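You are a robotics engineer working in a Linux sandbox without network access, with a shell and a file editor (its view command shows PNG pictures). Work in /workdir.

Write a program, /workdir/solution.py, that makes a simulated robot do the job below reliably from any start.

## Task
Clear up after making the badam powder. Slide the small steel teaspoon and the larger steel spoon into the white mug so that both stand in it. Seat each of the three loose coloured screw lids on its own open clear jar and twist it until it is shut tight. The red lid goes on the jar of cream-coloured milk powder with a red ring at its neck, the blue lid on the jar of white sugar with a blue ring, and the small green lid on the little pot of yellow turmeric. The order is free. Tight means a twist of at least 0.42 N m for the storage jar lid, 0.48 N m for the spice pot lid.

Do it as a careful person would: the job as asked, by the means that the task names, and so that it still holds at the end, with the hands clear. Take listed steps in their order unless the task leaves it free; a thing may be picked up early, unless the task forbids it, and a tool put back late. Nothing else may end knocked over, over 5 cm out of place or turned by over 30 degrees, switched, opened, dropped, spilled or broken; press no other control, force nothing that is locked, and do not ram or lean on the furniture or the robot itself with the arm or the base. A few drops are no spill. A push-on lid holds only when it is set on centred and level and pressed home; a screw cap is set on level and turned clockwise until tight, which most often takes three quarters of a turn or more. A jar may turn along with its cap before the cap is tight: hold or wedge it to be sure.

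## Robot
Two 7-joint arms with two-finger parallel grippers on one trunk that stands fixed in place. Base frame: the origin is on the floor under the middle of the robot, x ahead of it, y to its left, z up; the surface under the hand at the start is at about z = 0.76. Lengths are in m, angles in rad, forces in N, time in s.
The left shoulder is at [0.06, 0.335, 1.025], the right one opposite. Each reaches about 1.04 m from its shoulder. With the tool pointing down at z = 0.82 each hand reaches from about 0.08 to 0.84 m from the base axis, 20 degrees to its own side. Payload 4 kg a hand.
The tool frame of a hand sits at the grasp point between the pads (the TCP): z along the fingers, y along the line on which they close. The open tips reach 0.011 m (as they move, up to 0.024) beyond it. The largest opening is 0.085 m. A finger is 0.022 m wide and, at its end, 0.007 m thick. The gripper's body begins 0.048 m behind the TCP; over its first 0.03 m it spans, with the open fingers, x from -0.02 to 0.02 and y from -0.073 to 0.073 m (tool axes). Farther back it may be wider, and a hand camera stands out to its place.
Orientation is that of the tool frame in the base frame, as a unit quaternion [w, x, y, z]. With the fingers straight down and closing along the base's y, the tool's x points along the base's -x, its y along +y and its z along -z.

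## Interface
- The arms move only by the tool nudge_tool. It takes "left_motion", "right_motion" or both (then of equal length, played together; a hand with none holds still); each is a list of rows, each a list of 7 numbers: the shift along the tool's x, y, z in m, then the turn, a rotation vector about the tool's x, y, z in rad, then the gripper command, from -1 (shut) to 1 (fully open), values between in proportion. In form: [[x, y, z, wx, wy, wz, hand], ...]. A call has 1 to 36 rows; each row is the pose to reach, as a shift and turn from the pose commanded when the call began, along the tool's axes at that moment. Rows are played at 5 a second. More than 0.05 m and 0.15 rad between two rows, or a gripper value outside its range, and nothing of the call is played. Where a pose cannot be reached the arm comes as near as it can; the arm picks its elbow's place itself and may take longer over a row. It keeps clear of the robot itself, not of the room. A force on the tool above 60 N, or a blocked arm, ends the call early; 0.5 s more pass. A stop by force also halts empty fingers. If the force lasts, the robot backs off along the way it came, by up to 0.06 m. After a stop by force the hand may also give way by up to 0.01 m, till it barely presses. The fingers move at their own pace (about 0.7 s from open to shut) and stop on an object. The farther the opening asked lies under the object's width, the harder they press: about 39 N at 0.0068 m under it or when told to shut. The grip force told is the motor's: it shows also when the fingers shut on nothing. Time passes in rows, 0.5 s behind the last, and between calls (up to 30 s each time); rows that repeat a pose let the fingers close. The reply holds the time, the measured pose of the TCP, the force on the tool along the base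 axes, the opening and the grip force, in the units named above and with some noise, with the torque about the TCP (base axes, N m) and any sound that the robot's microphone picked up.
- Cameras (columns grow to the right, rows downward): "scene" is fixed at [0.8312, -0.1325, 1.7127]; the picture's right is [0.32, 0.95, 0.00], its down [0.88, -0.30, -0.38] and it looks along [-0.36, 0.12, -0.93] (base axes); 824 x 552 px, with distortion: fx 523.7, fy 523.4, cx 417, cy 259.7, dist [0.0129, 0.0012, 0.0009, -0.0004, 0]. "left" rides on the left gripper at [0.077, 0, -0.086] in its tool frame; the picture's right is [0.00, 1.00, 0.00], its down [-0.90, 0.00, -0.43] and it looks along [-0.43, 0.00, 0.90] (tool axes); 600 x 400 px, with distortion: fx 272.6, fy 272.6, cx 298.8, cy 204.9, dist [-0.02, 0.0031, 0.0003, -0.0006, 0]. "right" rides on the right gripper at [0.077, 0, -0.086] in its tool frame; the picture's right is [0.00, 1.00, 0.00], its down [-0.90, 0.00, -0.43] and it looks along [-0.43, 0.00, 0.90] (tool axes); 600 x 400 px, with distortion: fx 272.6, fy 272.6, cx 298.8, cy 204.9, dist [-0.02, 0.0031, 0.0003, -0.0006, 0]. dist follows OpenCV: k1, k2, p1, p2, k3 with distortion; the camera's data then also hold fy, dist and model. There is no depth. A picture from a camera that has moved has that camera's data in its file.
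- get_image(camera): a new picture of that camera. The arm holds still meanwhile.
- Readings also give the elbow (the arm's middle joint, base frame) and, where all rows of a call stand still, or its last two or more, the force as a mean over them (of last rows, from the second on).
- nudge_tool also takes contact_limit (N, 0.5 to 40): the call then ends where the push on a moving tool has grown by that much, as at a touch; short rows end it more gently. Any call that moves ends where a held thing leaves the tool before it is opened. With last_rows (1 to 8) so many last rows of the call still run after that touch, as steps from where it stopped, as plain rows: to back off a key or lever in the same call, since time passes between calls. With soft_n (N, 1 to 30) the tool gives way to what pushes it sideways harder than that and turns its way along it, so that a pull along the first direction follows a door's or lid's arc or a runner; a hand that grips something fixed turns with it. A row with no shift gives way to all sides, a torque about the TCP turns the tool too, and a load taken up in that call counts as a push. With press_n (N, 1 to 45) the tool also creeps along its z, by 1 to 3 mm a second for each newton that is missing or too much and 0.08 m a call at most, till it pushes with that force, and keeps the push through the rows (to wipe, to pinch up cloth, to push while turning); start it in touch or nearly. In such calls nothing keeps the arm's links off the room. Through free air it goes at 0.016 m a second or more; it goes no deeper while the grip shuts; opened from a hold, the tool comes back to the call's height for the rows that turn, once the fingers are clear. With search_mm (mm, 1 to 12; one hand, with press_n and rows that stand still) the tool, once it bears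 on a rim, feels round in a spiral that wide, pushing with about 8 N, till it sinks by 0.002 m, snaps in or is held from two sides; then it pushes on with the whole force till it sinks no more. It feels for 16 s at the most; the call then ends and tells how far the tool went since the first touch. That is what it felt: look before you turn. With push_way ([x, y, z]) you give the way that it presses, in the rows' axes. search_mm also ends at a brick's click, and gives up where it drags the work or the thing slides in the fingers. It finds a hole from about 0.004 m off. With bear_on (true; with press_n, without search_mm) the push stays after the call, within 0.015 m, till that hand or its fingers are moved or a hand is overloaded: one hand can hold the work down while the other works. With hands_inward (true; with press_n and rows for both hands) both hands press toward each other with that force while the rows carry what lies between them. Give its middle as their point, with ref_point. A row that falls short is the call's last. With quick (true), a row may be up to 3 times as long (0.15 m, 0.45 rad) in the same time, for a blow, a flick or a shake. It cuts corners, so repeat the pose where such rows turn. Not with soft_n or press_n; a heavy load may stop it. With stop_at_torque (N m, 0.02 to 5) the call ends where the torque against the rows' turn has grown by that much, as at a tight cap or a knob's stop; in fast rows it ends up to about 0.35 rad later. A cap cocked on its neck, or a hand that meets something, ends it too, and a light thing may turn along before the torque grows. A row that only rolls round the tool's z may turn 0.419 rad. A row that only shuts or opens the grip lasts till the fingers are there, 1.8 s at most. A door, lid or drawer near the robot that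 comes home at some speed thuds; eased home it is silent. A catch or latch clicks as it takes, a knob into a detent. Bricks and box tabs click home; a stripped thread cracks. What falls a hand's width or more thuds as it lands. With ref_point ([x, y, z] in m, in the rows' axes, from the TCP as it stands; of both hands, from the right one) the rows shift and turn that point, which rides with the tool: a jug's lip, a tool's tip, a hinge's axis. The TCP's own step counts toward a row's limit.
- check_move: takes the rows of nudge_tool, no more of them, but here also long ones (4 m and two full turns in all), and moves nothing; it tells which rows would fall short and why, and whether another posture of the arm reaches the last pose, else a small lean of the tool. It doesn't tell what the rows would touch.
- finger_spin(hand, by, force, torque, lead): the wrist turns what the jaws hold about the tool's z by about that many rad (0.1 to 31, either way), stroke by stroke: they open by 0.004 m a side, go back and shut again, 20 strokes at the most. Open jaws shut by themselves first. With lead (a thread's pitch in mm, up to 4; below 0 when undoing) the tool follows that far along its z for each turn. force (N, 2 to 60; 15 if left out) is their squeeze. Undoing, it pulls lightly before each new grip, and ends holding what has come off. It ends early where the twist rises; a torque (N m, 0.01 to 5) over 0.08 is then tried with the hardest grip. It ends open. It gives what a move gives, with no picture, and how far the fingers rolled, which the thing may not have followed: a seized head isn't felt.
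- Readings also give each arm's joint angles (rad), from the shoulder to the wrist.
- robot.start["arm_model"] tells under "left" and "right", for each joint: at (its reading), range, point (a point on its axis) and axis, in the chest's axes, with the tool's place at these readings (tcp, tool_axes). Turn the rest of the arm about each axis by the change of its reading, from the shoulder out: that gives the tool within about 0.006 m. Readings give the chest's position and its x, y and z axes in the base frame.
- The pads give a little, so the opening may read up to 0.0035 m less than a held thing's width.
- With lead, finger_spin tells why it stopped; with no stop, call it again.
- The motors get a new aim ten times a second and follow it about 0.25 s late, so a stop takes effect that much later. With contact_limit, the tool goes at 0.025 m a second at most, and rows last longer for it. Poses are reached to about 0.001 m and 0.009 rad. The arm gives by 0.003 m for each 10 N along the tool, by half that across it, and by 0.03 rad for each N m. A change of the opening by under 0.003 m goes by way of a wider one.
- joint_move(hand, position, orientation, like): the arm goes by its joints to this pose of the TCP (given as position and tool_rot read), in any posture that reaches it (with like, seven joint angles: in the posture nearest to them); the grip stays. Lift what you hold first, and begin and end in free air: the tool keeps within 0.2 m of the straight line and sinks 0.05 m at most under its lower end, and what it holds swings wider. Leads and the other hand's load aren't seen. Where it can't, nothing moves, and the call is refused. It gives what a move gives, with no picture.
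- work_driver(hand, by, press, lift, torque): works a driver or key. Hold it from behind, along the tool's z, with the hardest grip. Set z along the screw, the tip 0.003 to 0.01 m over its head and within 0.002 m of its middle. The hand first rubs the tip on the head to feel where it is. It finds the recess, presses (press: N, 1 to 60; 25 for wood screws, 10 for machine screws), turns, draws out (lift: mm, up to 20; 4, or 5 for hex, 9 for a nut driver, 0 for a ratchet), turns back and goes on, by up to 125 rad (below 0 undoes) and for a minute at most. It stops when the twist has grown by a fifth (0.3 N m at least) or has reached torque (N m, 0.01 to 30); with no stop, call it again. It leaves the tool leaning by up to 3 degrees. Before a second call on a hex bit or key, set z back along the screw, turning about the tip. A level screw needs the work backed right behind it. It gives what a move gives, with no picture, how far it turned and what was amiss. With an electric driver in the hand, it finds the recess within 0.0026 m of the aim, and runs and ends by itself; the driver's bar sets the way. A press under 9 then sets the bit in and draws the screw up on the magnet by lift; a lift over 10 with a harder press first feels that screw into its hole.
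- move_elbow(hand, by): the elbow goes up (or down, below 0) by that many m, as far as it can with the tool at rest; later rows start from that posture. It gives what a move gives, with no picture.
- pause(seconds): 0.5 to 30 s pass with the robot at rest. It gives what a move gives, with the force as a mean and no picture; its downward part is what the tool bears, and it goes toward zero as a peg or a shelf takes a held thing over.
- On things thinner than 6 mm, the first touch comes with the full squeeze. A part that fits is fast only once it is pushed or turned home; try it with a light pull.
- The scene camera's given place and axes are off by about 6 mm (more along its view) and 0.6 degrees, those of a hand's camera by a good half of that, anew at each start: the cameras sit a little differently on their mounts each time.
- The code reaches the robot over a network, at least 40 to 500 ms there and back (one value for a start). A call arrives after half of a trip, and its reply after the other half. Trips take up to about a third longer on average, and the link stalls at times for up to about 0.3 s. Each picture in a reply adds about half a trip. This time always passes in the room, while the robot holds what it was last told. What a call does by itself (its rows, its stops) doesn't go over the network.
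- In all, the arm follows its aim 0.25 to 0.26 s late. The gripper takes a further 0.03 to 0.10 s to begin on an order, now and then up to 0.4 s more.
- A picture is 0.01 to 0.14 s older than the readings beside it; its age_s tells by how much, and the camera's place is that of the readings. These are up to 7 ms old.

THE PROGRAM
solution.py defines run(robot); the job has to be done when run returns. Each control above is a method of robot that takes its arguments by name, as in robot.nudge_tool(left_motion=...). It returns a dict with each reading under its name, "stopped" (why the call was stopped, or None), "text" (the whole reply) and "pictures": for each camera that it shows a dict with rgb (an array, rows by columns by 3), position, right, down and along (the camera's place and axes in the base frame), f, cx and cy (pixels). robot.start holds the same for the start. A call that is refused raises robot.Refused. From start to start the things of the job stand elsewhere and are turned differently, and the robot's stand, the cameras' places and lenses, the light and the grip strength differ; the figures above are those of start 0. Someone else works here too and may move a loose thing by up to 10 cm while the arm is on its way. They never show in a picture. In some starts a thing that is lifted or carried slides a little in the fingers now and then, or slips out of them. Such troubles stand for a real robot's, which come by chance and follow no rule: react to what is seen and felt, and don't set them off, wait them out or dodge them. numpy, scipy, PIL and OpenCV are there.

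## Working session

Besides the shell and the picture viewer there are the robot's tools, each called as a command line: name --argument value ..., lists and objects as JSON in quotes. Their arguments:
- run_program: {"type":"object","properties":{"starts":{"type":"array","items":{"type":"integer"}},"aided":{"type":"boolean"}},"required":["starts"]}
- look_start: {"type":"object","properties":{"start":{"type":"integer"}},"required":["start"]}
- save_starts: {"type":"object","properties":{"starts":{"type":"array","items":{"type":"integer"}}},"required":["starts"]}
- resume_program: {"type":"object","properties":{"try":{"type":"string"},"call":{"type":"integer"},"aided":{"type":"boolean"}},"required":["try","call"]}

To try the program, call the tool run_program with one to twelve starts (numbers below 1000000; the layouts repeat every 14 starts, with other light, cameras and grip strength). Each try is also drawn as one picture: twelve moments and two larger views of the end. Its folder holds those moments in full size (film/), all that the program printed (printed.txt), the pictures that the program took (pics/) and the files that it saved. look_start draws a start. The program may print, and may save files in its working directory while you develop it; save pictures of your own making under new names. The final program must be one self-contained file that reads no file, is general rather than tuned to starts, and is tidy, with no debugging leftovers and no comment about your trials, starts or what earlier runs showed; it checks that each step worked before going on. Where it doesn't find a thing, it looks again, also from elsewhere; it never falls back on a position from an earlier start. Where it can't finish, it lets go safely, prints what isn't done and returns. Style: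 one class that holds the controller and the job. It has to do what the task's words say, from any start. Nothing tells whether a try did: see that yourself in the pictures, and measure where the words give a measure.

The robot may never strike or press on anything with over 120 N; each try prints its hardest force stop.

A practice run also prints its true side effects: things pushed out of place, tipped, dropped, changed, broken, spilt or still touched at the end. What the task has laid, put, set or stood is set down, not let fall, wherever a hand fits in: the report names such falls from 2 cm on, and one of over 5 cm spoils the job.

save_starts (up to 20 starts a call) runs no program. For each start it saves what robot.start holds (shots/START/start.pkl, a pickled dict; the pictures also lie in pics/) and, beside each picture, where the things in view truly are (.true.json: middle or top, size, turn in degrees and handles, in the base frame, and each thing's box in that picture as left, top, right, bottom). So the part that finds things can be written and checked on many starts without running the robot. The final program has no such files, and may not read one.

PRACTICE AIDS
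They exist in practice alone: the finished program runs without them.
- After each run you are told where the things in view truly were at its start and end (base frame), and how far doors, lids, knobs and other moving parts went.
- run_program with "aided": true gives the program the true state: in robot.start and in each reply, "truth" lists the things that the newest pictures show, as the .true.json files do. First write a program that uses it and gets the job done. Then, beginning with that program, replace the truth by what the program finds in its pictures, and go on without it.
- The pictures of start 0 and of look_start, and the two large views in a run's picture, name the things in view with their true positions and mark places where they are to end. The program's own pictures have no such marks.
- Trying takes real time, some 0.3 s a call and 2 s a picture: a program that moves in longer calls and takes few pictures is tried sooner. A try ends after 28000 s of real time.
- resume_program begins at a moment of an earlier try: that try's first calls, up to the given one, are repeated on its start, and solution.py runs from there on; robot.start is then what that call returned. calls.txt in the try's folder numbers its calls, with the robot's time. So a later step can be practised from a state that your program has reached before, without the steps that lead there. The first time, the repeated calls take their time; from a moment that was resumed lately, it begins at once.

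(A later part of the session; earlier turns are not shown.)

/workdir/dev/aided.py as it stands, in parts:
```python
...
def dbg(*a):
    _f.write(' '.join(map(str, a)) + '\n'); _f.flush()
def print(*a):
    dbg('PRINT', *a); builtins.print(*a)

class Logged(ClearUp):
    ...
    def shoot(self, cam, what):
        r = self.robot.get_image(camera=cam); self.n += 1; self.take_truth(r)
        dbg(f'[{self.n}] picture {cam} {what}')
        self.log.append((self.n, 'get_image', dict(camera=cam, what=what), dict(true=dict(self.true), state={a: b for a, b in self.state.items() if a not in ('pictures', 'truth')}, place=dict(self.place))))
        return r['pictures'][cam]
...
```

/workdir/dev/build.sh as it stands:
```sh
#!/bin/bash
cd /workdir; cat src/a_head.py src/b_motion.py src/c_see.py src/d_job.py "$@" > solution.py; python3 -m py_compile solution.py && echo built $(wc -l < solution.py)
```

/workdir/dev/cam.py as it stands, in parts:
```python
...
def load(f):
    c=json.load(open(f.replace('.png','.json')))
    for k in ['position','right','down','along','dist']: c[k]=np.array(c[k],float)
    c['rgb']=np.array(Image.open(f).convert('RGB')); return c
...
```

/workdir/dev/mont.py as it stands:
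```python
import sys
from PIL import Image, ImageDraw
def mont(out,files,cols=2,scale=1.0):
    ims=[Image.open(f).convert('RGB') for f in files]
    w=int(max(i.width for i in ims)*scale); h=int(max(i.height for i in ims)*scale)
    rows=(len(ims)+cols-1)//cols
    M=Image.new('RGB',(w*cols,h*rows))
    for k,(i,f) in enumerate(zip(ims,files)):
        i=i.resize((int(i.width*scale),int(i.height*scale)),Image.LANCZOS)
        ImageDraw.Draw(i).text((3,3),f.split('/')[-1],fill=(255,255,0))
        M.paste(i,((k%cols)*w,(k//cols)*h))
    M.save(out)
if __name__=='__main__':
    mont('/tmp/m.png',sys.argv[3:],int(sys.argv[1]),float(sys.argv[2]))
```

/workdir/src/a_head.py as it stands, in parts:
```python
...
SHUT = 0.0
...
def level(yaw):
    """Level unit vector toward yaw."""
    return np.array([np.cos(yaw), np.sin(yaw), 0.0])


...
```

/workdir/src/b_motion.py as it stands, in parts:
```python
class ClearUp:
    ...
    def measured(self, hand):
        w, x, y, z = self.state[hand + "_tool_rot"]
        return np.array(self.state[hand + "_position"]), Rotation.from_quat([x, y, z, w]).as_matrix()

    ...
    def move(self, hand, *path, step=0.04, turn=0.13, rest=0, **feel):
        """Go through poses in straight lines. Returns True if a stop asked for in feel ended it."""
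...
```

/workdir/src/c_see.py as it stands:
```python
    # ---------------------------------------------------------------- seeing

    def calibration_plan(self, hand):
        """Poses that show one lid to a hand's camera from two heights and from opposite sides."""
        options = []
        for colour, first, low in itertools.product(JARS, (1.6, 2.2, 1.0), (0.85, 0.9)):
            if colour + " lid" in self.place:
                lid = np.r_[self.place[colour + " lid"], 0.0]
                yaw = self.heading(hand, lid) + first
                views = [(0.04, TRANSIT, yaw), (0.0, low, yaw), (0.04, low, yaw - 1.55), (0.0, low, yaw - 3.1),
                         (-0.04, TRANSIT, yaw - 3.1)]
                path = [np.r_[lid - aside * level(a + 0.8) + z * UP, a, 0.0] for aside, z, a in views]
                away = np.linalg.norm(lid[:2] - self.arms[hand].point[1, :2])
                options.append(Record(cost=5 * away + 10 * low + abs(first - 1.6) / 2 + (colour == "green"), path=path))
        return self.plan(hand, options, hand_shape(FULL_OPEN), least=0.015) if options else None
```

```bash
cd /workdir; sed -n '30,140p' runs/013_start0/dbg.txt | cut -c1-250
```

```text
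[29] 66.5 joint l p=[ 0.4998 -0.1197  0.99  ] y=0.85 pi=-0.00 F=[0.5, 0.0, -1.3] T=[-0.01, 0.0, -0.02] o=0.0851 g=0.1  dq=0.03 | red lid [0.5, -0.12, 0.767] y-90.0 t0 | red jar [0.67, 0.0, 0.821] y-90.0 t0
[30] 67.9 nudge l p=[ 0.4996 -0.1198  0.9036] y=0.85 pi=0.01 F=[0.1, 0.5, 0.0] T=[-0.02, -0.01, -0.01] o=0.0851 g=0.1  | red lid [0.5, -0.12, 0.767] y-90.0 t0 | red jar [0.67, 0.0, 0.821] y-90.0 t0
[31] picture left red lid
[32] 69.4 nudge l p=[ 0.5011 -0.1199  0.8221] y=0.85 pi=0.01 F=[0.4, 0.6, -0.6] T=[0.03, 0.0, -0.02] o=0.0851 g=0.0  | red lid [0.5, -0.12, 0.767] y-90.0 t0 | red jar [0.67, 0.0, 0.821] y-90.0 t0
[33] picture left red lid
[34] 70.9 nudge l p=[ 0.4995 -0.1185  0.7977] y=0.85 pi=0.01 F=[-0.3, 0.7, 1.1] T=[0.0, 0.02, -0.02] o=0.0851 g=0.1  | red lid [0.5, -0.12, 0.767] y-90.0 t0 | red jar [0.67, 0.0, 0.821] y-90.0 t0
[35] 71.9 nudge l p=[ 0.4998 -0.1211  0.7954] y=0.85 pi=-0.00 F=[-0.3, -0.3, -0.6] T=[-0.03, 0.02, -0.04] o=0.0851 g=0.0  | red lid [0.5, -0.12, 0.767] y-90.0 t0 | red jar [0.67, 0.0, 0.821] y-90.0 t0
[36] 72.8 nudge l p=[ 0.5001 -0.12    0.7944] y=0.85 pi=-0.00 F=[-0.9, 0.6, 0.7] T=[0.0, 0.01, 0.04] o=0.0851 g=0.0  | red lid [0.5, -0.12, 0.767] y-90.0 t0 | red jar [0.67, 0.0, 0.821] y-90.0 t0
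[37] 73.8 nudge l p=[ 0.5009 -0.1201  0.7958] y=0.85 pi=0.01 F=[0.3, -0.4, 0.1] T=[-0.02, -0.02, 0.01] o=0.0851 g=0.1  | red lid [0.5, -0.12, 0.767] y-90.0 t0 | red jar [0.67, 0.0, 0.821] y-90.0 t0
[38] 75.3 nudge l p=[ 0.5021 -0.1206  0.7738] y=0.85 pi=0.01 F=[-0.3, -0.5, 0.0] T=[0.01, -0.03, 0.02] o=0.0851 g=0.0 {'contact_limit': 4} | red lid [0.5, -0.12, 0.767] y-90.0 t0 | red jar [0.67, 0.0, 0.821] y-90.0 t0
[39] 76.8 nudge l p=[ 0.5021 -0.1208  0.7744] y=0.85 pi=0.01 F=[-0.3, -0.8, 1.1] T=[0.01, 0.0, 0.02] o=0.0813 g=38.8  | red lid [0.502, -0.121, 0.768] y-90.0 t0 in[-0.  0.  6.] | red jar [0.67, 0.0, 0.821] y-90.0 t0
[40] 78.9 nudge l p=[ 0.5    -0.1218  0.9218] y=0.85 pi=0.01 F=[-0.1, 0.0, -0.4] T=[0.01, 0.03, 0.0] o=0.0813 g=38.2  | red lid [0.499, -0.123, 0.915] y-90.0 t0 in[-2.  0.  7.] | red jar [0.67, 0.0, 0.821] y-90.0 t0
[41] 79.7 nudge l p=[ 0.4999 -0.1218  0.9219] y=0.85 pi=0.01 F=[0.1, -0.6, 0.1] T=[-0.03, -0.02, 0.02] o=0.0813 g=38.7  | red lid [0.499, -0.123, 0.915] y-90.0 t0 in[-2.  0.  7.] | red jar [0.67, 0.0, 0.821] y-90.0 t0
[42] 81.7 nudge l p=[ 0.6131 -0.0648  0.9213] y=0.85 pi=0.01 F=[0.1, -0.8, -0.2] T=[-0.02, 0.0, 0.01] o=0.0813 g=38.7  | red lid [0.613, -0.065, 0.914] y-90.0 t0 in[-0.  0.  7.] | red jar [0.67, 0.0, 0.821] y-90.0 t0
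[43] picture left red jar
[44] 83.3 nudge l p=[ 0.6713 -0.0001  0.9152] y=0.85 pi=0.00 F=[1.0, -1.4, 0.2] T=[0.03, 0.04, 0.01] o=0.0813 g=38.5  | red lid [0.671, -0.001, 0.908] y-90.0 t0 in[-1.  0.  7.] | red jar [0.67, 0.0, 0.821] y-90.0 t0
[45] 84.5 nudge l p=[ 0.6707 -0.0006  0.9018] y=0.85 pi=0.01 F=[0.1, -0.1, -0.3] T=[-0.02, -0.01, -0.03] o=0.0813 g=38.1  | red lid [0.67, -0.001, 0.895] y-90.0 t0 in[-1. -0.  7.] | red jar [0.67, 0.0, 0.821] y-90.0 t0
[46] 85.5 nudge l p=[0.6702 0.0004 0.8983] y=0.85 pi=0.00 F=[0.2, -0.6, -0.4] T=[0.02, -0.02, -0.03] o=0.0813 g=38.8  | red lid [0.67, 0.0, 0.892] y-90.0 t0 in[-0.  0.  6.] | red jar [0.67, 0.0, 0.821] y-90.0 t0
[47] 86.5 nudge l p=[ 0.67   -0.      0.9018] y=0.85 pi=0.00 F=[0.3, -0.6, -0.1] T=[0.01, -0.02, 0.0] o=0.0813 g=39.0  | red lid [0.669, -0.001, 0.895] y-90.0 t0 in[-1. -0.  7.] | red jar [0.67, 0.0, 0.821] y-90.0 t0
[48] 87.5 nudge l p=[0.6688 0.0004 0.8996] y=0.84 pi=0.00 F=[0.3, -0.8, -0.2] T=[0.01, 0.0, 0.03] o=0.0813 g=38.6  | red lid [0.669, 0.0, 0.893] y-90.0 t0 in[-0.  0.  7.] | red jar [0.67, 0.0, 0.821] y-90.0 t0
[49] 88.5 nudge l p=[0.6694 0.0003 0.8971] y=0.84 pi=0.00 F=[-0.4, -0.8, 1.0] T=[-0.02, -0.02, -0.01] o=0.0813 g=38.8 {'contact_limit': 3} | red lid [0.669, 0.0, 0.89] y-90.0 t0 in[-0. -0.  7.] | red jar [0.67, 0.0, 0.822] y-90.0 t0 STOP  as was aske
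[50] 89.7 nudge l p=[ 0.6707 -0.0003  0.896 ] y=0.84 pi=0.01 F=[0.2, 1.2, 4.5] T=[0.04, -0.18, 0.02] o=0.0813 g=38.6 {'press_n': 6} | red lid [0.67, -0.001, 0.889] y-90.0 t2 in[-1. -0.  7.] | red jar [0.671, 0.0, 0.822] y-90.0 t1
[51] 90.5 nudge l p=[0.6694 0.0012 0.8971] y=0.84 pi=-0.00 F=[0.5, 0.0, -0.2] T=[-0.02, 0.03, 0.0] o=0.0813 g=38.8  | red lid [0.669, 0.0, 0.89] y-90.0 t2 in[-1.  1.  7.] | red jar [0.67, 0.0, 0.822] y-90.0 t0
[52] 91.7 nudge l p=[0.6697 0.0012 0.896 ] y=0.84 pi=-0.01 F=[0.3, -1.2, -0.4] T=[-0.04, -0.03, 0.0] o=0.0813 g=38.7  | red lid [0.669, 0.0, 0.889] y-90.0 t1 in[-1.  0.  7.] | red jar [0.67, 0.0, 0.822] y-90.0 t0
[53] 92.7 nudge l p=[ 0.6707 -0.0003  0.901 ] y=0.85 pi=0.00 F=[-0.1, -0.1, -0.2] T=[-0.02, 0.0, -0.01] o=0.0813 g=38.8  | red lid [0.67, -0.001, 0.894] y-89.0 t2 in[-1. -0.  7.] | red jar [0.67, 0.0, 0.821] y-90.0 t0
[54] 93.7 nudge l p=[ 0.6708 -0.0003  0.9   ] y=0.85 pi=0.00 F=[0.3, -0.4, -0.4] T=[0.02, 0.01, -0.02] o=0.0813 g=38.9  | red lid [0.67, -0.001, 0.893] y-89.0 t2 in[-1. -0.  7.] | red jar [0.67, 0.0, 0.821] y-90.0 t0
[55] 94.6 nudge l p=[0.672  0.0006 0.9007] y=0.84 pi=-0.01 F=[0.2, -0.9, -0.1] T=[-0.04, -0.01, 0.03] o=0.0813 g=39.1  | red lid [0.671, 0.0, 0.894] y-90.0 t1 in[-1. -0.  7.] | red jar [0.67, 0.0, 0.821] y-90.0 t0
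[56] 95.7 nudge l p=[0.6715 0.0004 0.8977] y=0.84 pi=-0.01 F=[0.0, -0.3, 0.7] T=[-0.02, 0.03, -0.03] o=0.0813 g=39.0 {'contact_limit': 3} | red lid [0.671, 0.0, 0.891] y-90.0 t1 in[-1. -0.  7.] | red jar [0.67, 0.0, 0.821] y-90.0 t0 STOP  as was aske
[57] 97.0 nudge l p=[0.6713 0.0003 0.8973] y=0.84 pi=-0.01 F=[-0.3, -0.1, 5.6] T=[0.01, 0.24, 0.0] o=0.0813 g=38.4 {'press_n': 6} | red lid [0.671, 0.0, 0.891] y-90.0 t0 in[-0. -0.  6.] | red jar [0.67, 0.0, 0.822] y-90.0 t0
[58] 97.7 nudge l p=[0.6719 0.0008 0.8975] y=0.84 pi=-0.01 F=[-0.4, -1.9, 1.4] T=[-0.04, 0.06, 0.02] o=0.0813 g=38.6  | red lid [0.671, 0.0, 0.891] y-90.0 t1 in[-1. -0.  7.] | red jar [0.67, 0.001, 0.822] y-90.0 t0
[59] 98.9 nudge l p=[0.6707 0.0012 0.8976] y=0.84 pi=0.01 F=[0.5, 0.8, 2.7] T=[0.02, 0.1, 0.04] o=0.0813 g=38.4  | red lid [0.67, 0.0, 0.891] y-90.0 t1 in[-1.  0.  7.] | red jar [0.67, 0.001, 0.822] y-90.0 t0
[60] 99.9 nudge l p=[ 0.67   -0.0008  0.8984] y=0.84 pi=0.00 F=[-0.1, 0.1, 0.1] T=[0.02, -0.04, 0.04] o=0.0813 g=38.5  | red lid [0.669, -0.001, 0.892] y-90.0 t1 in[-1. -1.  6.] | red jar [0.67, 0.001, 0.821] y-90.0 t0
[61] 100.9 nudge l p=[0.6699 0.0016 0.9008] y=0.85 pi=-0.00 F=[1.0, -0.1, 0.1] T=[0.0, 0.0, -0.02] o=0.0813 g=38.0  | red lid [0.669, 0.001, 0.894] y-89.0 t1 in[-1. -0.  7.] | red jar [0.67, 0.001, 0.821] y-90.0 t0
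[62] 101.8 nudge l p=[0.6697 0.0005 0.9003] y=0.84 pi=0.00 F=[1.1, 0.1, -0.7] T=[0.02, -0.01, 0.01] o=0.0813 g=39.0  | red lid [0.669, 0.0, 0.894] y-90.0 t1 in[-1. -0.  6.] | red jar [0.67, 0.001, 0.821] y-90.0 t0
[63] 103.0 nudge l p=[0.6703 0.0003 0.896 ] y=0.84 pi=0.00 F=[0.2, -0.6, 0.4] T=[0.0, 0.01, 0.0] o=0.0813 g=38.7 {'contact_limit': 3} | red lid [0.67, 0.0, 0.889] y-90.0 t2 in[-0. -0.  7.] | red jar [0.67, 0.001, 0.821] y-90.0 t0 STOP  as was asked; 
[64] 104.2 nudge l p=[0.6691 0.0001 0.8896] y=0.84 pi=0.00 F=[-0.3, -0.7, -1.9] T=[0.02, 0.01, 0.01] o=0.0813 g=38.5 {'press_n': 6} | red lid [0.669, -0.001, 0.883] y-90.0 t1 in[-1.  1.  7.] | red jar [0.669, 0.001, 0.822] y-90.0 t1
[65] 108.4 joint r p=[ 0.5374 -0.0719  0.99  ] y=0.51 pi=0.70 F=[0.1, 0.1, 0.2] T=[-0.05, -0.06, -0.01] o=0.0855 g=0.0  dq=0.01 | red lid [0.669, -0.001, 0.883] y-90.0 t1 | red jar [0.67, 0.001, 0.823] y-90.0 t1
[66] 110.8 nudge r p=[ 0.6041 -0.0385  0.8474] y=0.50 pi=1.25 F=[-0.2, 0.0, -0.2] T=[0.02, 0.03, 0.01] o=0.0855 g=0.0  | red lid [0.669, -0.001, 0.883] y-90.0 t1 | red jar [0.67, 0.001, 0.823] y-90.0 t1
[67] 112.1 nudge r p=[ 0.6301 -0.0219  0.8358] y=0.50 pi=1.47 F=[-1.2, 0.2, -0.2] T=[0.0, 0.03, 0.04] o=0.0855 g=0.1  | red lid [0.669, 0.0, 0.883] y-90.0 t1 | red jar [0.67, 0.001, 0.823] y-90.0 t1
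[68] 113.1 nudge r p=[ 0.6302 -0.0219  0.8343] y=0.50 pi=1.47 F=[0.0, 0.2, -0.9] T=[0.0, -0.04, -0.03] o=0.0855 g=0.2  | red lid [0.669, -0.001, 0.883] y-90.0 t1 | red jar [0.67, 0.001, 0.823] y-90.0 t1
[69] 114.1 nudge r p=[ 0.6294 -0.0216  0.8355] y=0.50 pi=1.47 F=[0.3, 0.2, 0.5] T=[0.01, 0.02, -0.01] o=0.0855 g=0.0  | red lid [0.669, -0.001, 0.883] y-90.0 t1 | red jar [0.67, 0.001, 0.823] y-90.0 t1
[70] 115.1 nudge r p=[ 0.6292 -0.0213  0.8343] y=0.50 pi=1.47 F=[0.4, 0.1, 0.2] T=[0.04, 0.05, -0.01] o=0.0855 g=0.1  | red lid [0.669, -0.001, 0.883] y-90.0 t1 | red jar [0.67, 0.001, 0.823] y-90.0 t1
[71] 116.8 nudge r p=[ 0.6542 -0.0073  0.8347] y=0.50 pi=1.47 F=[-0.7, -1.4, 0.7] T=[0.0, -0.04, -0.01] o=0.0853 g=0.6 {'contact_limit': 4} | red lid [0.67, 0.0, 0.883] y-90.0 t2 | red jar [0.671, 0.002, 0.822] y-89.0 t2
[72] 117.8 nudge r p=[ 0.6541 -0.0075  0.8348] y=0.50 pi=1.47 F=[-1.2, -2.4, 0.5] T=[0.04, 0.0, -0.02] o=0.0853 g=35.0  | red lid [0.67, 0.0, 0.883] y-90.0 t2 | red jar [0.671, 0.002, 0.822] y-90.0 t2
[73] 124.5 nudge l p=[0.6707 0.0003 0.8875] y=-1.85 pi=0.00 F=[-0.4, 4.1, 4.1] T=[0.13, 0.21, 0.07] o=0.0813 g=38.9 {'stop_at_torque': 0.2, 'press_n': 5} | red lid [0.671, 0.001, 0.881] y116.0 t1 | red jar [0.671, 0.002, 0.822] y-90.0 t1
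[74] 126.7 nudge l p=[0.67   0.0003 0.883 ] y=-1.85 pi=0.00 F=[-0.1, 0.5, 0.3] T=[-0.01, 0.02, 0.0] o=0.0853 g=0.1  | red lid [0.671, 0.002, 0.881] y116.0 t1 | red jar [0.671, 0.002, 0.822] y-90.0 t1
[75] 132.4 nudge l p=[ 0.6704 -0.0002  0.9011] y=0.84 pi=0.00 F=[-0.4, 0.2, -0.1] T=[-0.02, 0.02, -0.02] o=0.0853 g=0.1  | red lid [0.671, 0.002, 0.881] y116.0 t1 | red jar [0.671, 0.002, 0.822] y-90.0 t1
[76] 133.6 nudge l p=[ 0.6705 -0.      0.901 ] y=0.84 pi=0.00 F=[0.5, -0.3, -0.2] T=[-0.03, 0.02, -0.01] o=0.0853 g=0.1  | red lid [0.671, 0.002, 0.881] y116.0 t1 | red jar [0.671, 0.002, 0.822] y-90.0 t1
[77] 134.6 nudge l p=[ 0.6714 -0.0005  0.906 ] y=0.85 pi=0.00 F=[0.1, 0.4, -0.2] T=[-0.02, -0.02, 0.0] o=0.0853 g=0.0  | red lid [0.671, 0.002, 0.881] y116.0 t1 | red jar [0.671, 0.002, 0.822] y-90.0 t1
[78] 135.6 nudge l p=[0.6708 0.0011 0.9041] y=0.85 pi=-0.00 F=[-0.4, -0.3, -0.2] T=[0.03, -0.02, 0.0] o=0.0853 g=0.2  | red lid [0.671, 0.002, 0.881] y116.0 t1 | red jar [0.671, 0.002, 0.822] y-90.0 t1
[79] 136.6 nudge l p=[0.6704 0.0002 0.9065] y=0.85 pi=0.00 F=[0.0, -0.3, -0.1] T=[0.0, -0.03, 0.03] o=0.0853 g=0.1  | red lid [0.671, 0.002, 0.881] y116.0 t1 | red jar [0.671, 0.002, 0.822] y-90.0 t1
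[80] 138.1 nudge l p=[0.6703 0.0003 0.889 ] y=0.85 pi=0.00 F=[-0.3, 0.8, -1.0] T=[-0.01, 0.0, 0.01] o=0.0853 g=0.1 {'contact_limit': 4} | red lid [0.671, 0.002, 0.881] y116.0 t1 | red jar [0.671, 0.002, 0.822] y-90.0 t1
[81] 139.6 nudge l p=[0.6701 0.0006 0.8894] y=0.85 pi=0.00 F=[0.0, 1.3, -0.1] T=[0.01, 0.01, 0.03] o=0.0809 g=38.2  | red lid [0.671, 0.002, 0.881] y116.0 t1 | red jar [0.671, 0.002, 0.822] y-90.0 t1
[82] 143.7 nudge l p=[0.6705 0.0027 0.8883] y=-0.80 pi=-0.00 F=[-0.7, 2.2, 1.5] T=[-0.02, 0.0, -0.28] o=0.0809 g=37.8 {'stop_at_torque': 0.2, 'press_n': 5} | red lid [0.671, 0.002, 0.88] y22.0 t1 | red jar [0.672, 0.002, 0.822] y-91.0 t1 STOP eft han
[83] 145.3 nudge l p=[0.6707 0.0019 0.8881] y=-0.89 pi=0.00 F=[2.4, 1.2, 0.7] T=[-0.02, -0.02, 0.34] o=0.0809 g=38.4  | red lid [0.671, 0.001, 0.88] y16.0 t1 | red jar [0.672, 0.002, 0.822] y-92.0 t1
[84] 147.4 nudge l p=[0.6712 0.0027 0.8883] y=-0.99 pi=0.00 F=[3.4, 0.4, -0.3] T=[0.02, -0.04, 0.51] o=0.0809 g=38.7  | red lid [0.672, 0.002, 0.88] y11.0 t1 | red jar [0.672, 0.003, 0.822] y-94.0 t1
[85] 148.6 nudge l p=[0.6716 0.0029 0.8882] y=-1.01 pi=-0.00 F=[2.8, -0.2, 0.3] T=[0.06, -0.1, 0.52] o=0.0809 g=38.3  | red lid [0.672, 0.002, 0.88] y9.0 t1 | red jar [0.673, 0.003, 0.822] y-94.0 t1
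[86] 149.8 nudge l p=[0.6716 0.0027 0.8882] y=-1.03 pi=0.00 F=[3.8, 1.0, -0.4] T=[0.0, -0.06, 0.5] o=0.0809 g=38.3  | red lid [0.672, 0.002, 0.88] y8.0 t1 | red jar [0.673, 0.002, 0.822] y-94.0 t1
[87] 150.9 nudge l p=[0.6718 0.0026 0.8883] y=-1.06 pi=-0.00 F=[4.5, 1.3, 0.8] T=[0.0, -0.11, 0.58] o=0.0809 g=38.5  | red lid [0.673, 0.001, 0.88] y7.0 t1 | red jar [0.673, 0.002, 0.822] y-94.0 t1
turned 4.628606386382483
[88] 152.8 nudge l p=[0.6719 0.0027 0.8881] y=-1.05 pi=-0.00 F=[-0.7, -0.6, -0.2] T=[-0.01, 0.03, -0.01] o=0.085 g=0.1  | red lid [0.674, 0.003, 0.88] y8.0 t1 | red jar [0.674, 0.003, 0.822] y-93.0 t1
[89] 154.1 nudge r p=[ 0.655  -0.0073  0.8347] y=0.49 pi=1.46 F=[-0.3, 0.1, -0.3] T=[0.01, 0.04, 0.01] o=0.0852 g=0.1  | red lid [0.674, 0.003, 0.879] y8.0 t0 | red jar [0.674, 0.003, 0.822] y-93.0 t0
[90] 155.1 nudge r p=[ 0.6185 -0.0264  0.8392] y=0.49 pi=1.46 F=[0.8, -0.4, -0.8] T=[0.02, -0.01, -0.01] o=0.0852 g=0.1  | red lid [0.674, 0.003, 0.879] y8.0 t0 | red jar [0.674, 0.003, 0.821] y-93.0 t0
[91] 156.5 nudge r p=[ 0.619  -0.0276  0.9911] y=0.49 pi=1.46 F=[-0.3, -0.7, 0.9] T=[-0.02, 0.04, 0.0] o=0.0852 g=0.1  | red lid [0.674, 0.003, 0.879] y8.0 t0 | red jar [0.674, 0.003, 0.821] y-93.0 t0
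[92] 157.5 nudge l p=[0.6712 0.0017 0.9126] y=-1.07 pi=0.00 F=[0.2, -0.1, -0.2] T=[0.01, -0.04, -0.02] o=0.085 g=0.1  | red lid [0.675, 0.003, 0.879] y7.0 t0 | red jar [0.675, 0.003, 0.821] y-94.0 t0
[93] 158.9 nudge l p=[0.6359 0.0205 0.9902] y=-1.07 pi=0.00 F=[1.3, -1.6, -0.6] T=[-0.01, -0.05, 0.1] o=0.085 g=0.1  | red lid [0.675, 0.003, 0.879] y7.0 t0 | red jar [0.675, 0.003, 0.821] y-94.0 t0
[94] picture left after
[95] 162.4 joint r p=[ 0.6312 -0.1032  0.9984] y=0.53 pi=1.14 F=[-0.7, 0.3, 1.4] T=[-0.09, 0.06, -0.11] o=0.0852 g=0.0  dq=1.80 | red lid [0.675, 0.003, 0.879] y7.0 t0 | red jar [0.675, 0.003, 0.821] y-94.0 t0 STOP ): the arm was blocked (hand on the
PRINT While clearing the hands: the right arm stopped on its way: stopped (left hand): the arm was blocked (hand on the other arm); the commanded pose is now the measured one.
[96] 166.8 joint l p=[0.3407 0.41   1.2271] y=-0.13 pi=0.58 F=[-1.0, 1.0, 0.5] T=[0.0, -0.01, 0.0] o=0.085 g=0.2  dq=0.02 | red lid [0.675, 0.003, 0.879] y7.0 t0 | red jar [0.675, 0.003, 0.821] y-94.0 t0
[97] 168.3 joint l p=[0.3091 0.4523 1.0594] y=0.00 pi=0.25 F=[0.1, -0.5, -0.6] T=[0.0, -0.03, -0.03] o=0.085 g=0.0  dq=0.00 | red lid [0.675, 0.003, 0.879] y7.0 t0 | red jar [0.675, 0.003, 0.821] y-94.0 t0
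[98] picture scene survey
=== jar blue
[99] 175.4 joint r p=[ 0.3096 -0.4528  1.0606] y=-0.00 pi=0.25 F=[0.4, -0.7, -0.1] T=[0.05, 0.02, 0.02] o=0.0852 g=0.0  dq=0.01 | blue lid [0.53, 0.3, 0.767] y-90.0 t0 | blue jar [0.68, 0.2, 0.821] y-90.0 t0
[100] 181.6 joint l p=[0.5299 0.3    0.9897] y=1.14 pi=0.00 F=[-0.1, -0.2, -0.6] T=[0.0, -0.02, -0.03] o=0.085 g=0.0  dq=0.03 | blue lid [0.53, 0.3, 0.767] y-90.0 t0 | blue jar [0.68, 0.2, 0.821] y-90.0 t0
[101] 183.0 nudge l p=[0.5303 0.3    0.9038] y=1.13 pi=-0.00 F=[0.4, 0.2, 0.6] T=[0.0, -0.02, 0.0] o=0.085 g=0.0  | blue lid [0.53, 0.3, 0.767] y-90.0 t0 | blue jar [0.68, 0.2, 0.821] y-90.0 t0
[102] picture left blue lid
[103] 184.5 nudge l p=[0.5303 0.2977 0.818 ] y=1.13 pi=-0.00 F=[0.1, -0.1, -0.1] T=[0.02, -0.03, 0.04] o=0.085 g=0.0  | blue lid [0.53, 0.3, 0.767] y-90.0 t0 | blue jar [0.68, 0.2, 0.821] y-90.0 t0
[104] picture left blue lid
[105] 186.0 nudge l p=[0.5294 0.2985 0.7966] y=1.13 pi=-0.00 F=[0.8, -0.7, 0.4] T=[-0.01, -0.03, 0.02] o=0.085 g=0.1  | blue lid [0.53, 0.3, 0.767] y-90.0 t0 | blue jar [0.68, 0.2, 0.821] y-90.0 t0
[106] 186.9 nudge l p=[0.5295 0.2993 0.7947] y=1.13 pi=-0.00 F=[-0.4, 0.5, 0.0] T=[-0.02, -0.02, -0.01] o=0.085 g=0.1  | blue lid [0.53, 0.3, 0.767] y-90.0 t0 | blue jar [0.68, 0.2, 0.821] y-90.0 t0
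[107] 187.9 nudge l p=[0.5298 0.3002 0.7959] y=1.13 pi=0.00 F=[0.0, -0.4, 0.5] T=[0.02, 0.0, -0.04] o=0.085 g=0.2  | blue lid [0.53, 0.3, 0.767] y-90.0 t0 | blue jar [0.68, 0.2, 0.821] y-90.0 t0
[108] 188.9 nudge l p=[0.5309 0.3    0.7958] y=1.13 pi=0.00 F=[-0.7, 0.3, 0.3] T=[0.0, -0.01, -0.02] o=0.085 g=0.1  | blue lid [0.53, 0.3, 0.767] y-90.0 t0 | blue jar [0.68, 0.2, 0.821] y-90.0 t0
[109] 190.3 nudge l p=[0.5306 0.2993 0.7741] y=1.13 pi=0.00 F=[0.8, 0.0, 0.3] T=[0.02, 0.02, 0.0] o=0.085 g=0.0 {'contact_limit': 4} | blue lid [0.53, 0.3, 0.767] y-90.0 t0 | blue jar [0.68, 0.2, 0.821] y-90.0 t0
[110] 191.9 nudge l p=[0.5305 0.2997 0.7742] y=1.13 pi=0.00 F=[-0.3, -0.4, 0.1] T=[-0.02, 0.02, 0.0] o=0.0798 g=38.4  | blue lid [0.53, 0.3, 0.768] y-90.0 t0 in[ 0. -1.  6.] | blue jar [0.68, 0.2, 0.821] y-90.0 t0
[111] 193.9 nudge l p=[0.5313 0.3008 0.9209] y=1.13 pi=0.00 F=[-0.2, 0.0, 0.5] T=[-0.03, 0.0, -0.03] o=0.0798 g=38.6  | blue lid [0.531, 0.301, 0.914] y-90.0 t0 in[ 0. -0.  7.] | blue jar [0.68, 0.2, 0.821] y-90.0 t0
[112] 194.7 nudge l p=[0.5313 0.3008 0.9206] y=1.13 pi=0.00 F=[-0.3, 0.0, 0.1] T=[-0.02, -0.04, 0.0] o=0.0798 g=38.5  | blue lid [0.531, 0.301, 0.914] y-90.0 t0 in[ 0. -0.  7.] | blue jar [0.68, 0.2, 0.821] y-90.0 t0
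[113] 197.3 nudge l p=[0.644  0.1217 0.9211] y=1.13 pi=0.00 F=[0.2, -0.7, -0.4] T=[-0.01, 0.01, 0.02] o=0.0798 g=38.1  | blue lid [0.644, 0.122, 0.914] y-90.0 t0 in[ 0. -0.  7.] | blue jar [0.68, 0.2, 0.821] y-90.0 t0
[114] picture left blue jar
[115] 199.1 nudge l p=[0.6824 0.202  0.9132] y=1.14 pi=0.00 F=[-0.7, 0.9, 0.2] T=[-0.02, 0.04, -0.03] o=0.0798 g=38.4  | blue lid [0.682, 0.202, 0.906] y-90.0 t0 in[-0. -0.  7.] | blue jar [0.68, 0.2, 0.821] y-90.0 t0
[116] 200.3 nudge l p=[0.683  0.2011 0.9003] y=1.13 pi=0.00 F=[0.1, -0.1, -0.2] T=[0.02, -0.02, 0.01] o=0.0798 g=38.2  | blue lid [0.683, 0.201, 0.893] y-90.0 t0 in[-0.  0.  7.] | blue jar [0.68, 0.2, 0.821] y-90.0 t0
[117] 201.3 nudge l p=[0.6801 0.2011 0.9004] y=1.13 pi=0.00 F=[-0.7, 0.0, -0.9] T=[0.01, 0.0, -0.02] o=0.0798 g=38.1  | blue lid [0.68, 0.201, 0.894] y-90.0 t0 in[-0. -0.  6.] | blue jar [0.68, 0.2, 0.821] y-90.0 t0
[118] 202.3 nudge l p=[0.6792 0.199  0.9   ] y=1.13 pi=0.00 F=[0.4, 0.5, -0.7] T=[-0.02, -0.01, 0.02] o=0.0798 g=38.7  | blue lid [0.679, 0.199, 0.893] y-90.0 t0 in[-0. -0.  7.] | blue jar [0.68, 0.2, 0.821] y-90.0 t0
[119] 203.2 nudge l p=[0.6796 0.2002 0.9004] y=1.13 pi=0.00 F=[-0.4, -0.2, 0.2] T=[0.01, 0.01, 0.01] o=0.0798 g=38.2  | blue lid [0.68, 0.2, 0.894] y-90.0 t0 in[-0.  0.  6.] | blue jar [0.68, 0.2, 0.821] y-90.0 t0
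[120] 204.7 nudge l p=[0.68   0.2    0.8888] y=1.13 pi=0.00 F=[-0.8, -0.1, 0.5] T=[0.0, -0.01, 0.0] o=0.0798 g=38.8 {'contact_limit': 3} | blue lid [0.68, 0.2, 0.882] y-90.0 t0 in[-0.  0.  7.] | blue jar [0.68, 0.2, 0.822] y-90.0 t0 STOP  as was aske
[121] 205.8 nudge l p=[0.6801 0.1999 0.8887] y=1.13 pi=0.00 F=[-1.8, 1.5, 6.8] T=[0.04, 0.06, 0.0] o=0.0798 g=38.2 {'press_n': 6} | blue lid [0.68, 0.2, 0.882] y-90.0 t0 in[ 0. -0.  7.] | blue jar [0.68, 0.2, 0.821] y-90.0 t0
[122] 211.0 joint r p=[0.5744 0.0942 0.9908] y=0.79 pi=0.95 F=[-0.6, 0.0, 0.8] T=[-0.09, 0.02, -0.08] o=0.0852 g=0.1  dq=0.07 | blue lid [0.68, 0.2, 0.882] y-90.0 t0 | blue jar [0.68, 0.2, 0.821] y-90.0 t0
[123] 213.1 nudge r p=[0.625  0.1459 0.8438] y=0.79 pi=1.37 F=[0.0, 0.2, -0.3] T=[0.01, 0.01, -0.01] o=0.0852 g=0.1  | blue lid [0.68, 0.2, 0.882] y-90.0 t0 | blue jar [0.68, 0.2, 0.821] y-90.0 t0
[124] 214.5 nudge r p=[0.6473 0.1665 0.8331] y=0.79 pi=1.47 F=[0.1, -0.8, 0.1] T=[0.0, -0.01, -0.01] o=0.0852 g=0.0  | blue lid [0.68, 0.2, 0.882] y-90.0 t0 | blue jar [0.68, 0.2, 0.821] y-90.0 t0
[125] 215.5 nudge r p=[0.6493 0.1684 0.8349] y=0.79 pi=1.47 F=[0.4, 0.3, -0.5] T=[-0.01, 0.0, -0.04] o=0.0852 g=0.0  | blue lid [0.681, 0.2, 0.882] y-90.0 t0 | blue jar [0.68, 0.2, 0.821] y-90.0 t0
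[126] 216.5 nudge r p=[0.6483 0.1672 0.8355] y=0.78 pi=1.47 F=[0.0, 0.1, 0.1] T=[0.01, -0.01, -0.05] o=0.0852 g=0.0  | blue lid [0.681, 0.2, 0.882] y-90.0 t0 | blue jar [0.681, 0.2, 0.821] y-90.0 t0
[127] 217.5 nudge r p=[0.6485 0.168  0.8341] y=0.80 pi=1.46 F=[0.4, 0.3, 0.9] T=[0.02, -0.02, -0.04] o=0.0852 g=0.0  | blue lid [0.681, 0.2, 0.882] y-90.0 t0 | blue jar [0.681, 0.2, 0.821] y-90.0 t0
[128] 219.5 nudge r p=[0.6651 0.1853 0.8334] y=0.80 pi=1.46 F=[1.5, 0.5, -0.5] T=[0.0, 0.02, 0.0] o=0.0852 g=0.0 {'contact_limit': 4} | blue lid [0.682, 0.202, 0.882] y-90.0 t0 | blue jar [0.682, 0.202, 0.822] y-89.0 t0 STOP  as was asked; the comman
[129] 221.0 nudge r p=[0.6613 0.1825 0.8332] y=0.80 pi=1.47 F=[-7.5, -6.2, 1.0] T=[0.05, -0.09, 0.01] o=0.0737 g=35.1  | blue lid [0.687, 0.209, 0.883] y-89.0 t1 | blue jar [0.688, 0.21, 0.822] y-89.0 t1
[130] 227.0 nudge l p=[0.6877 0.2088 0.8875] y=-1.55 pi=-0.01 F=[7.0, 7.7, 4.6] T=[0.21, -0.18, 0.06] o=0.0798 g=38.8 {'stop_at_torque': 0.2, 'press_n': 5} | blue lid [0.688, 0.209, 0.881] y116.0 t1 | blue jar [0.689, 0.21, 0.822] y-90.0 t1
[131] 228.7 nudge l p=[0.6856 0.1987 0.8856] y=-1.57 pi=0.00 F=[0.7, -1.5, 0.0] T=[0.06, -0.06, -0.02] o=0.0854 g=0.1  | blue lid [0.707, 0.244, 0.88] y52.0 t1 | blue jar [0.707, 0.243, 0.822] y-62.0 t1 STOP w 1 (right hand): the held thing left the 
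PRINT Setback: the left hand stopped short: stopped in row 1 (right hand): the held thing left the tool; the commanded pose is now the measured one.
[132] 230.4 nudge r p=[0.6577 0.1892 0.8337] y=0.82 pi=1.47 F=[-0.5, 0.1, 0.1] T=[0.03, -0.04, -0.01] o=0.0855 g=0.0  | blue lid [0.707, 0.245, 0.88] y53.0 t1 | blue jar [0.707, 0.244, 0.822] y-61.0 t1
[133] 231.8 nudge r p=[0.6168 0.1461 0.8397] y=0.81 pi=1.47 F=[-0.2, -0.4, 0.4] T=[0.01, 0.03, -0.01] o=0.0855 g=0.0  | blue lid [0.707, 0.244, 0.88] y54.0 t1 | blue jar [0.707, 0.244, 0.822] y-61.0 t1
[134] 233.2 nudge r p=[0.5894 0.1189 0.9879] y=0.81 pi=1.47 F=[0.8, -0.7, 0.2] T=[-0.02, 0.02, -0.01] o=0.0855 g=0.0  | blue lid [0.707, 0.244, 0.88] y54.0 t0 | blue jar [0.707, 0.244, 0.822] y-61.0 t0
[135] 240.5 joint r p=[ 0.3099 -0.4536  1.0602] y=0.01 pi=0.25 F=[0.3, -0.3, 1.0] T=[-0.01, 0.01, -0.01] o=0.0855 g=0.1  dq=0.02 | blue lid [0.707, 0.245, 0.879] y54.0 t0 | blue jar [0.707, 0.245, 0.822] y-61.0 t0
```

```bash
cd /workdir; sed -n '120,132p' runs/013_start0/calls.txt | cut -c1-200; cat dev/e7.py dev/e8.py | cut -c1-220; python3 - <<'E'
import json
for n in range(14):
    T=json.load(open(f'shots/{n}/pics/000_scene.true.json'))
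    T=T if isinstance(T,list) else T.get('things',T)
    print(n,[(t['name'][:11],t.get('yaw')) for t in T if 'jar' in t['name'] or 'pot' in t['name']])
E
```

```text
120 204.7 s nudge_tool
121 205.8 s nudge_tool
122 211.0 s joint_move
123 213.1 s nudge_tool
124 214.5 s nudge_tool
125 215.5 s nudge_tool
126 216.5 s nudge_tool
127 217.5 s nudge_tool
128 219.5 s nudge_tool
129 221.0 s nudge_tool
130 227.0 s nudge_tool
131 228.7 s nudge_tool
132 230.4 s nudge_tool
def run(robot):
    b=B(robot); h='left'; o='right'
    M=np.array([0.94,0.107]); hd=-0.25; u=np.array([np.cos(hd),np.sin(hd),0])
    b.jm(o,[0.5,-0.3,1.05],ori(0.8,0,np.pi),[0.,0.5,0,1.4,0,1.2,-0.8])
    b.go(o,[([0.72,-0.14,1.02],ori(1.0,1.5,np.pi))]); b.show(o)
    for name,c,yaw,Ln,back in [('teaspoon',[0.467,0.057],133,0.14,0.02),('spoon',[0.5,0.15],0,0.189,0.03)]:
        th=[(name,c)]
        a=np.radians(yaw); d=np.array([np.cos(a),np.sin(a),0]); lam=0.26
        G=np.array([*c,0.76])-d*(Ln/2-back)
        R=ori(a,lam)
        P=G+[0,0,0.005]-R[:,2]*0.0235
        b.jm(h,P+[0,0,0.2],R,[0.4,0.5,0,1.4,0,1.2,float((np.pi-a-0.4+np.pi)%(2*np.pi)-np.pi)])
        b.go(h,[(P+[0,0,0.08],R,-0.2),(None,None),(None,None)]); b.pic(h)
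        b.exact(h,P+[0,0,0.02],R,1); b.pic(h)
        b.go(h,[(P-[0,0,0.01],R)],contact_limit=3); b.brief(h,'touch',th); print(P)
        b.go(h,[(b.pose(h)[0]+[0,0,0.003],R)]); b.brief(h,'up',th)
        b.go(h,[(None,None,-1)]); b.brief(h,'shut',th); b.pic(h)
        b.go(h,[(P+[0,0,0.03],R)]); b.brief(h,'lift',th); b.pic(h)
        b.go(h,[(P+[0,0,0.2],R)]); b.brief(h,'lift',th)
        RI=ori(hd,np.pi/2-0.52,np.pi)
        S=RI@R.T@d; print('spoon dir',S)
        tip=np.array([*M,0.767])-0.012*u
        off=RI@R.T@(np.array([*c,0.765])+d*Ln/2-P)
        PI=tip-off
        b.jm(h,PI-S*0.11-0.12*u,RI,[0.25,0.7,0,1.8,0,-0.6,0]); b.brief(h,'standoff',th)
        b.pic(h); b.pic(o); b.pic('scene')
        b.go(h,[(PI-S*0.11,RI),(None,None)]); b.brief(h,'over',th)
        b.pic(h); b.pic(o)
        b.go(h,[(PI-S*0.03,RI)],contact_limit=2); b.brief(h,'in',th)
        b.go(h,[(PI+S*0.015,RI)],contact_limit=2); b.brief(h,'floor',th); print(PI)
        b.pic(h); b.pic(o)
        b.go(h,[(None,None,-0.3)]); b.go(h,[(None,None)]*3); b.brief(h,'open',th)
        b.go(h,[(b.pose(h)[0]-RI[:,2]*0.08,RI)]); b.brief(h,'back',th)
        b.pic(h); b.pic(o)
        b.go(h,[(b.pose(h)[0]+[-0.05,0,0.1],RI)])
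    b.pic('scene')
    b.save()
def run(robot):
    b=B(robot); h='left'; o='right'
    b.jm(o,[0.45,-0.25,1.05],ori(1.0,0,np.pi),[0.,0.5,0,1.4,0,1.2,-0.8])
    b.go(o,[([0.52,-0.05,0.97],ori(1.3,1.3,np.pi))]); b.show(o)
    b.pic('scene')
    for name,Ln,back,lam in [('spoon',0.189,0.03,0),('spoon',0.189,0.05,0),('spoon',0.189,0.045,0.2),('teaspoon',0.14,0.02,0),('teaspoon',0.14,0.03,0),('teaspoon',0.14,0.025,0.2)]:
        b.go(h,[(None,None)])
        t=b.tr(name); c=t['centre'][:2]; th=[(name,c)]
        print('=====',name,back,lam)
        a=np.radians(t['yaw']); d=np.array([np.cos(a),np.sin(a),0])
        G=np.array([*c,0.76])-d*(Ln/2-back)
        R=ori(a,lam)
        P=G+[0,0,0.011*np.sin(abs(lam))]-R[:,2]*0.0235
        b.go(h,[(P+[0,0,0.15],R,-0.3),(P+[0,0,0.02],R)])
        b.exact(h,P+[0,0,0.008],R,2)
        b.go(h,[(P-[0,0,0.01],R)],contact_limit=2); b.brief(h,'touch',th); print(P)
        b.go(h,[(None,None,-1)]); b.brief(h,'shut',th)
        p=b.pose(h)[0]
        b.go(h,[(p+[0,0,0.02],R)],step=0.005); b.brief(h,'lift',th)
        if b.s['stopped']: b.go(h,[(P+[0,0,0.15],R,-0.3)]); continue
        Q=np.array([0.52,0.12,0.97])
        b.go(h,[(P+[0,0,0.17],R),(Q,ori(0,lam))]); b.brief(h,'shown',th)
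        b.pic(o); b.pic(h)
        if b.s['stopped']: continue
        b.go(h,[(P+[0,0,0.17],R),(P+[0,0,0.03],R)]); b.brief(h,'down',th)
        b.go(h,[(P+[0,0,0.002],R)],contact_limit=3); b.brief(h,'down',th)
        b.go(h,[(None,None,-0.3)]); b.go(h,[(P+[0,0,0.15],R,-0.3)]); b.pic(h)
    b.save()
0 [('storage jar', -90.0), ('storage jar', -90.0), ('spice pot', 155.0), ('storage jar', -90.0), ('spice pot l', -90.0), ('storage jar', -90.0), ('big grinder', -70.0)]
1 [('storage jar', -90.0), ('storage jar', -90.0), ('spice pot', 107.0), ('storage jar', -90.0), ('spice pot l', -90.0), ('storage jar', -90.0)]
2 [('storage jar', -90.0), ('storage jar', -90.0), ('spice pot', -12.0), ('storage jar', -90.0), ('spice pot l', -90.0), ('storage jar', -90.0), ('big grinder', -70.0)]
3 [('storage jar', -90.0), ('storage jar', -90.0), ('spice pot', -52.0), ('storage jar', -90.0), ('storage jar', -90.0), ('spice pot l', -90.0), ('big grinder', -70.0)]
4 [('storage jar', -90.0), ('storage jar', -90.0), ('spice pot', -129.0), ('storage jar', -90.0), ('spice pot l', -90.0), ('storage jar', -90.0), ('big grinder', -70.0)]
5 [('storage jar', -90.0), ('storage jar', -90.0), ('spice pot', -9.0), ('storage jar', -90.0), ('spice pot l', -90.0), ('storage jar', -90.0), ('big grinder', -70.0)]
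6 [('storage jar', -90.0), ('storage jar', -90.0), ('spice pot', 162.0), ('storage jar', -90.0), ('storage jar', -90.0), ('spice pot l', -90.0), ('big grinder', -70.0)]
7 [('storage jar', -90.0), ('storage jar', -90.0), ('spice pot', 25.0), ('storage jar', -90.0), ('spice pot l', -90.0), ('storage jar', -90.0), ('big grinder', -70.0)]
8 [('storage jar', -90.0), ('storage jar', -90.0), ('spice pot', 162.0), ('storage jar', -90.0), ('storage jar', -90.0), ('spice pot l', -90.0), ('big grinder', -70.0)]
9 [('storage jar', -90.0), ('storage jar', -90.0), ('spice pot', -126.0), ('storage jar', -90.0), ('spice pot l', -90.0), ('storage jar', -90.0), ('big grinder', -70.0)]
10 [('storage jar', -90.0), ('storage jar', -90.0), ('spice pot', 101.0), ('storage jar', -90.0), ('spice pot l', -90.0), ('storage jar', -90.0), ('big grinder', -70.0)]
11 [('storage jar', -90.0), ('storage jar', -90.0), ('spice pot', -56.0), ('storage jar', -90.0), ('spice pot l', -90.0), ('storage jar', -90.0), ('big grinder', -70.0)]
12 [('storage jar', -90.0), ('storage jar', -90.0), ('spice pot', -2.0), ('storage jar', -90.0), ('spice pot l', -90.0), ('storage jar', -90.0)]
13 [('storage jar', -90.0), ('storage jar', -90.0), ('spice pot', -127.0), ('storage jar', -90.0), ('storage jar', -90.0), ('spice pot l', -90.0)]
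```

```bash
cd /workdir; python3 dev/mont.py 3 0.8 runs/013_start0/pics/{009,011,016,041,043,055,117,140,175,208,216,234}_*.png
```

```text
(no output)
```

View /tmp/m.png

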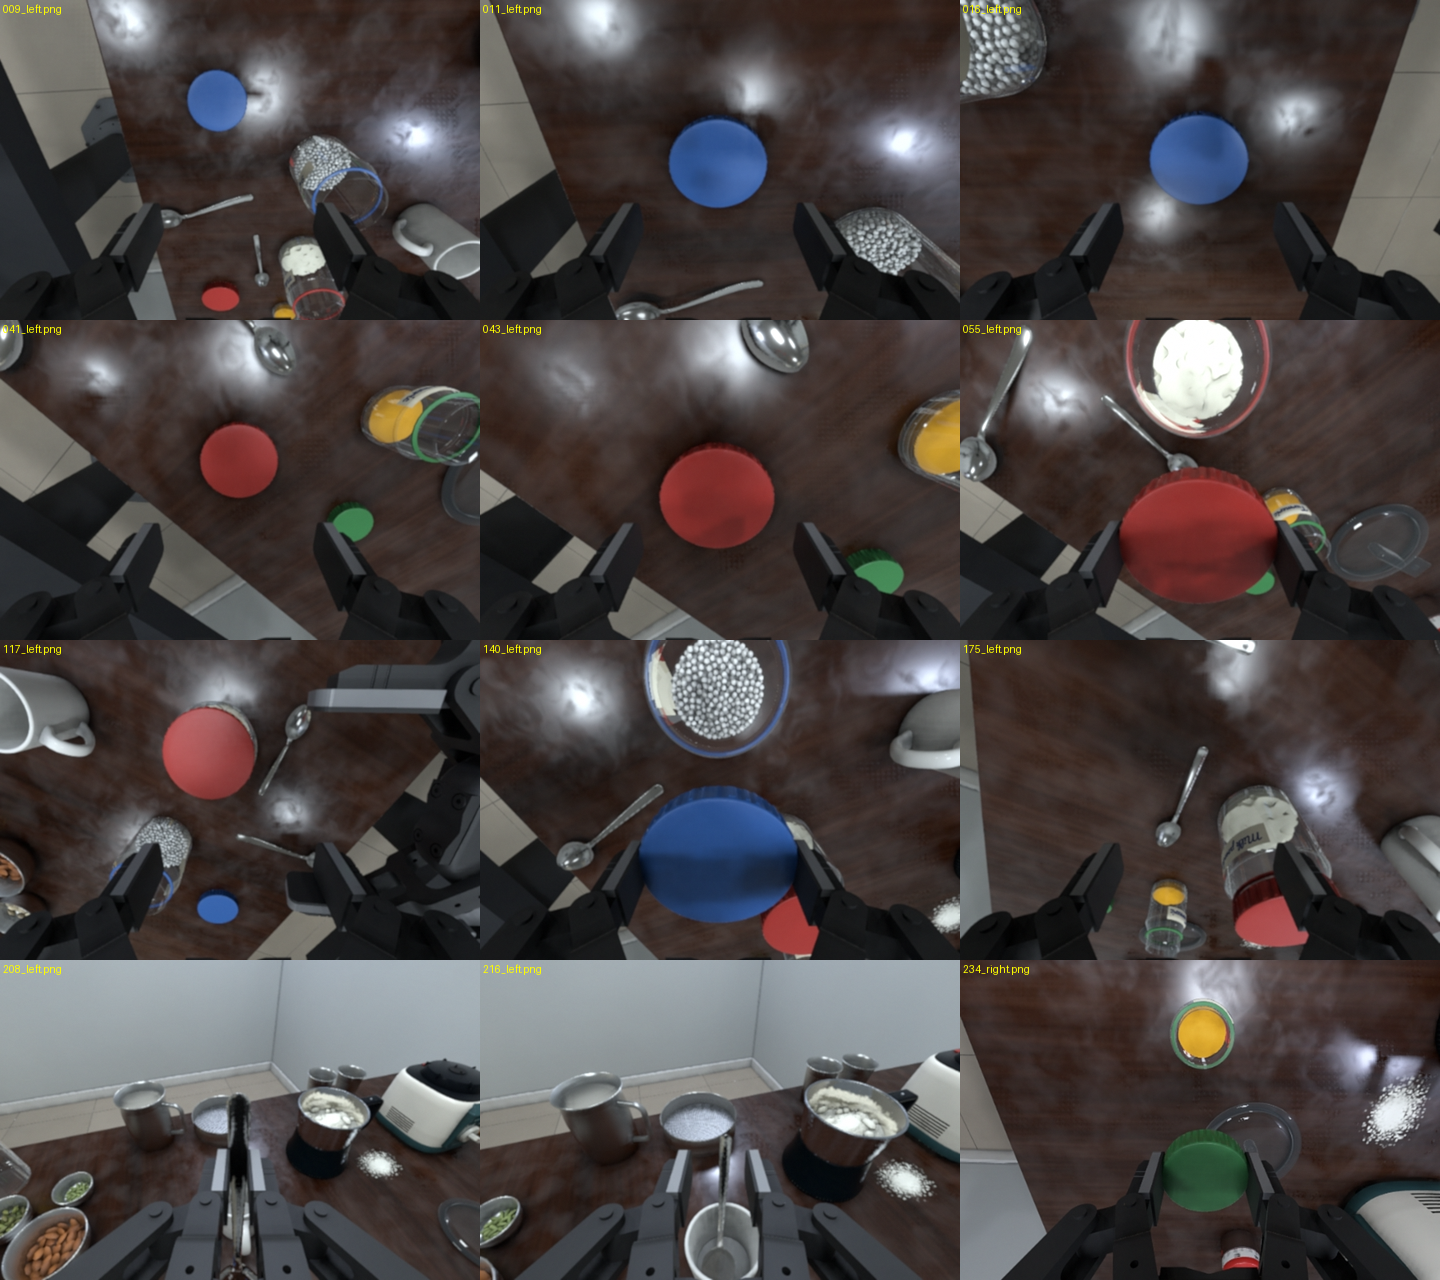

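```bash
cd /workdir; cat > dev/x1.py <<'E'

class X(Aided):
    def __init__(self, robot):
        if 'arm_model' not in robot.start:
            robot.start['arm_model'] = pickle.load(open('/workdir/shots/0/start.pkl','rb'))['arm_model']
        super().__init__(robot)
def run(robot):
    dbg(list(robot.start))
    b = X(robot); b.focus = ['blue lid', 'blue jar']
    b.opening['left'] = SHUT
    h = 'right'
    for yaw in (0.8, 0.93, 1.06, 0.67, 0.54, 0.41):
        c = np.r_[b.true['blue jar']['centre'][:2], 0.835]
        P = lambda s: np.r_[c - s * level(yaw), yaw, 1.47]
        b.move(h, P(0.04), rest=2)
        b.move(h, P(0.005), contact_limit=3)
        c2 = np.r_[b.true['blue jar']['centre'][:2], 0.835]
        dbg('   yaw', yaw, 'rel', np.degrees(yaw) - b.true['blue jar']['yaw'], 'short', (c2 - b.measured(h)[0]) @ level(yaw), 'side', (c2 - b.measured(h)[0]) @ level(yaw + np.pi / 2))
        b.move(h, P(0.04), rest=2)
    yaw = 0.8
    c = np.r_[b.true['blue jar']['centre'][:2], 0.835]
    P = lambda s: np.r_[c - s * level(yaw), yaw, 1.47]
    b.move(h, P(0.04), rest=2)
    for s in (0.024, 0.021, 0.018, 0.015, 0.012, 0.009, 0.006):
        b.move(h, P(s), step=0.002, rest=3)
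        c2 = np.r_[b.true['blue jar']['centre'][:2], 0.835]
        dbg('   short', (c2 - b.measured(h)[0]) @ level(yaw), 'left F', b.state['left_wrist_force'])
        if np.linalg.norm(b.state['right_wrist_force']) > 18: break
    b.shoot('right', 'x'); b.shoot('left', 'x')
E
dev/build.sh dev/aided.py dev/x1.py
```

```text
built 873
```

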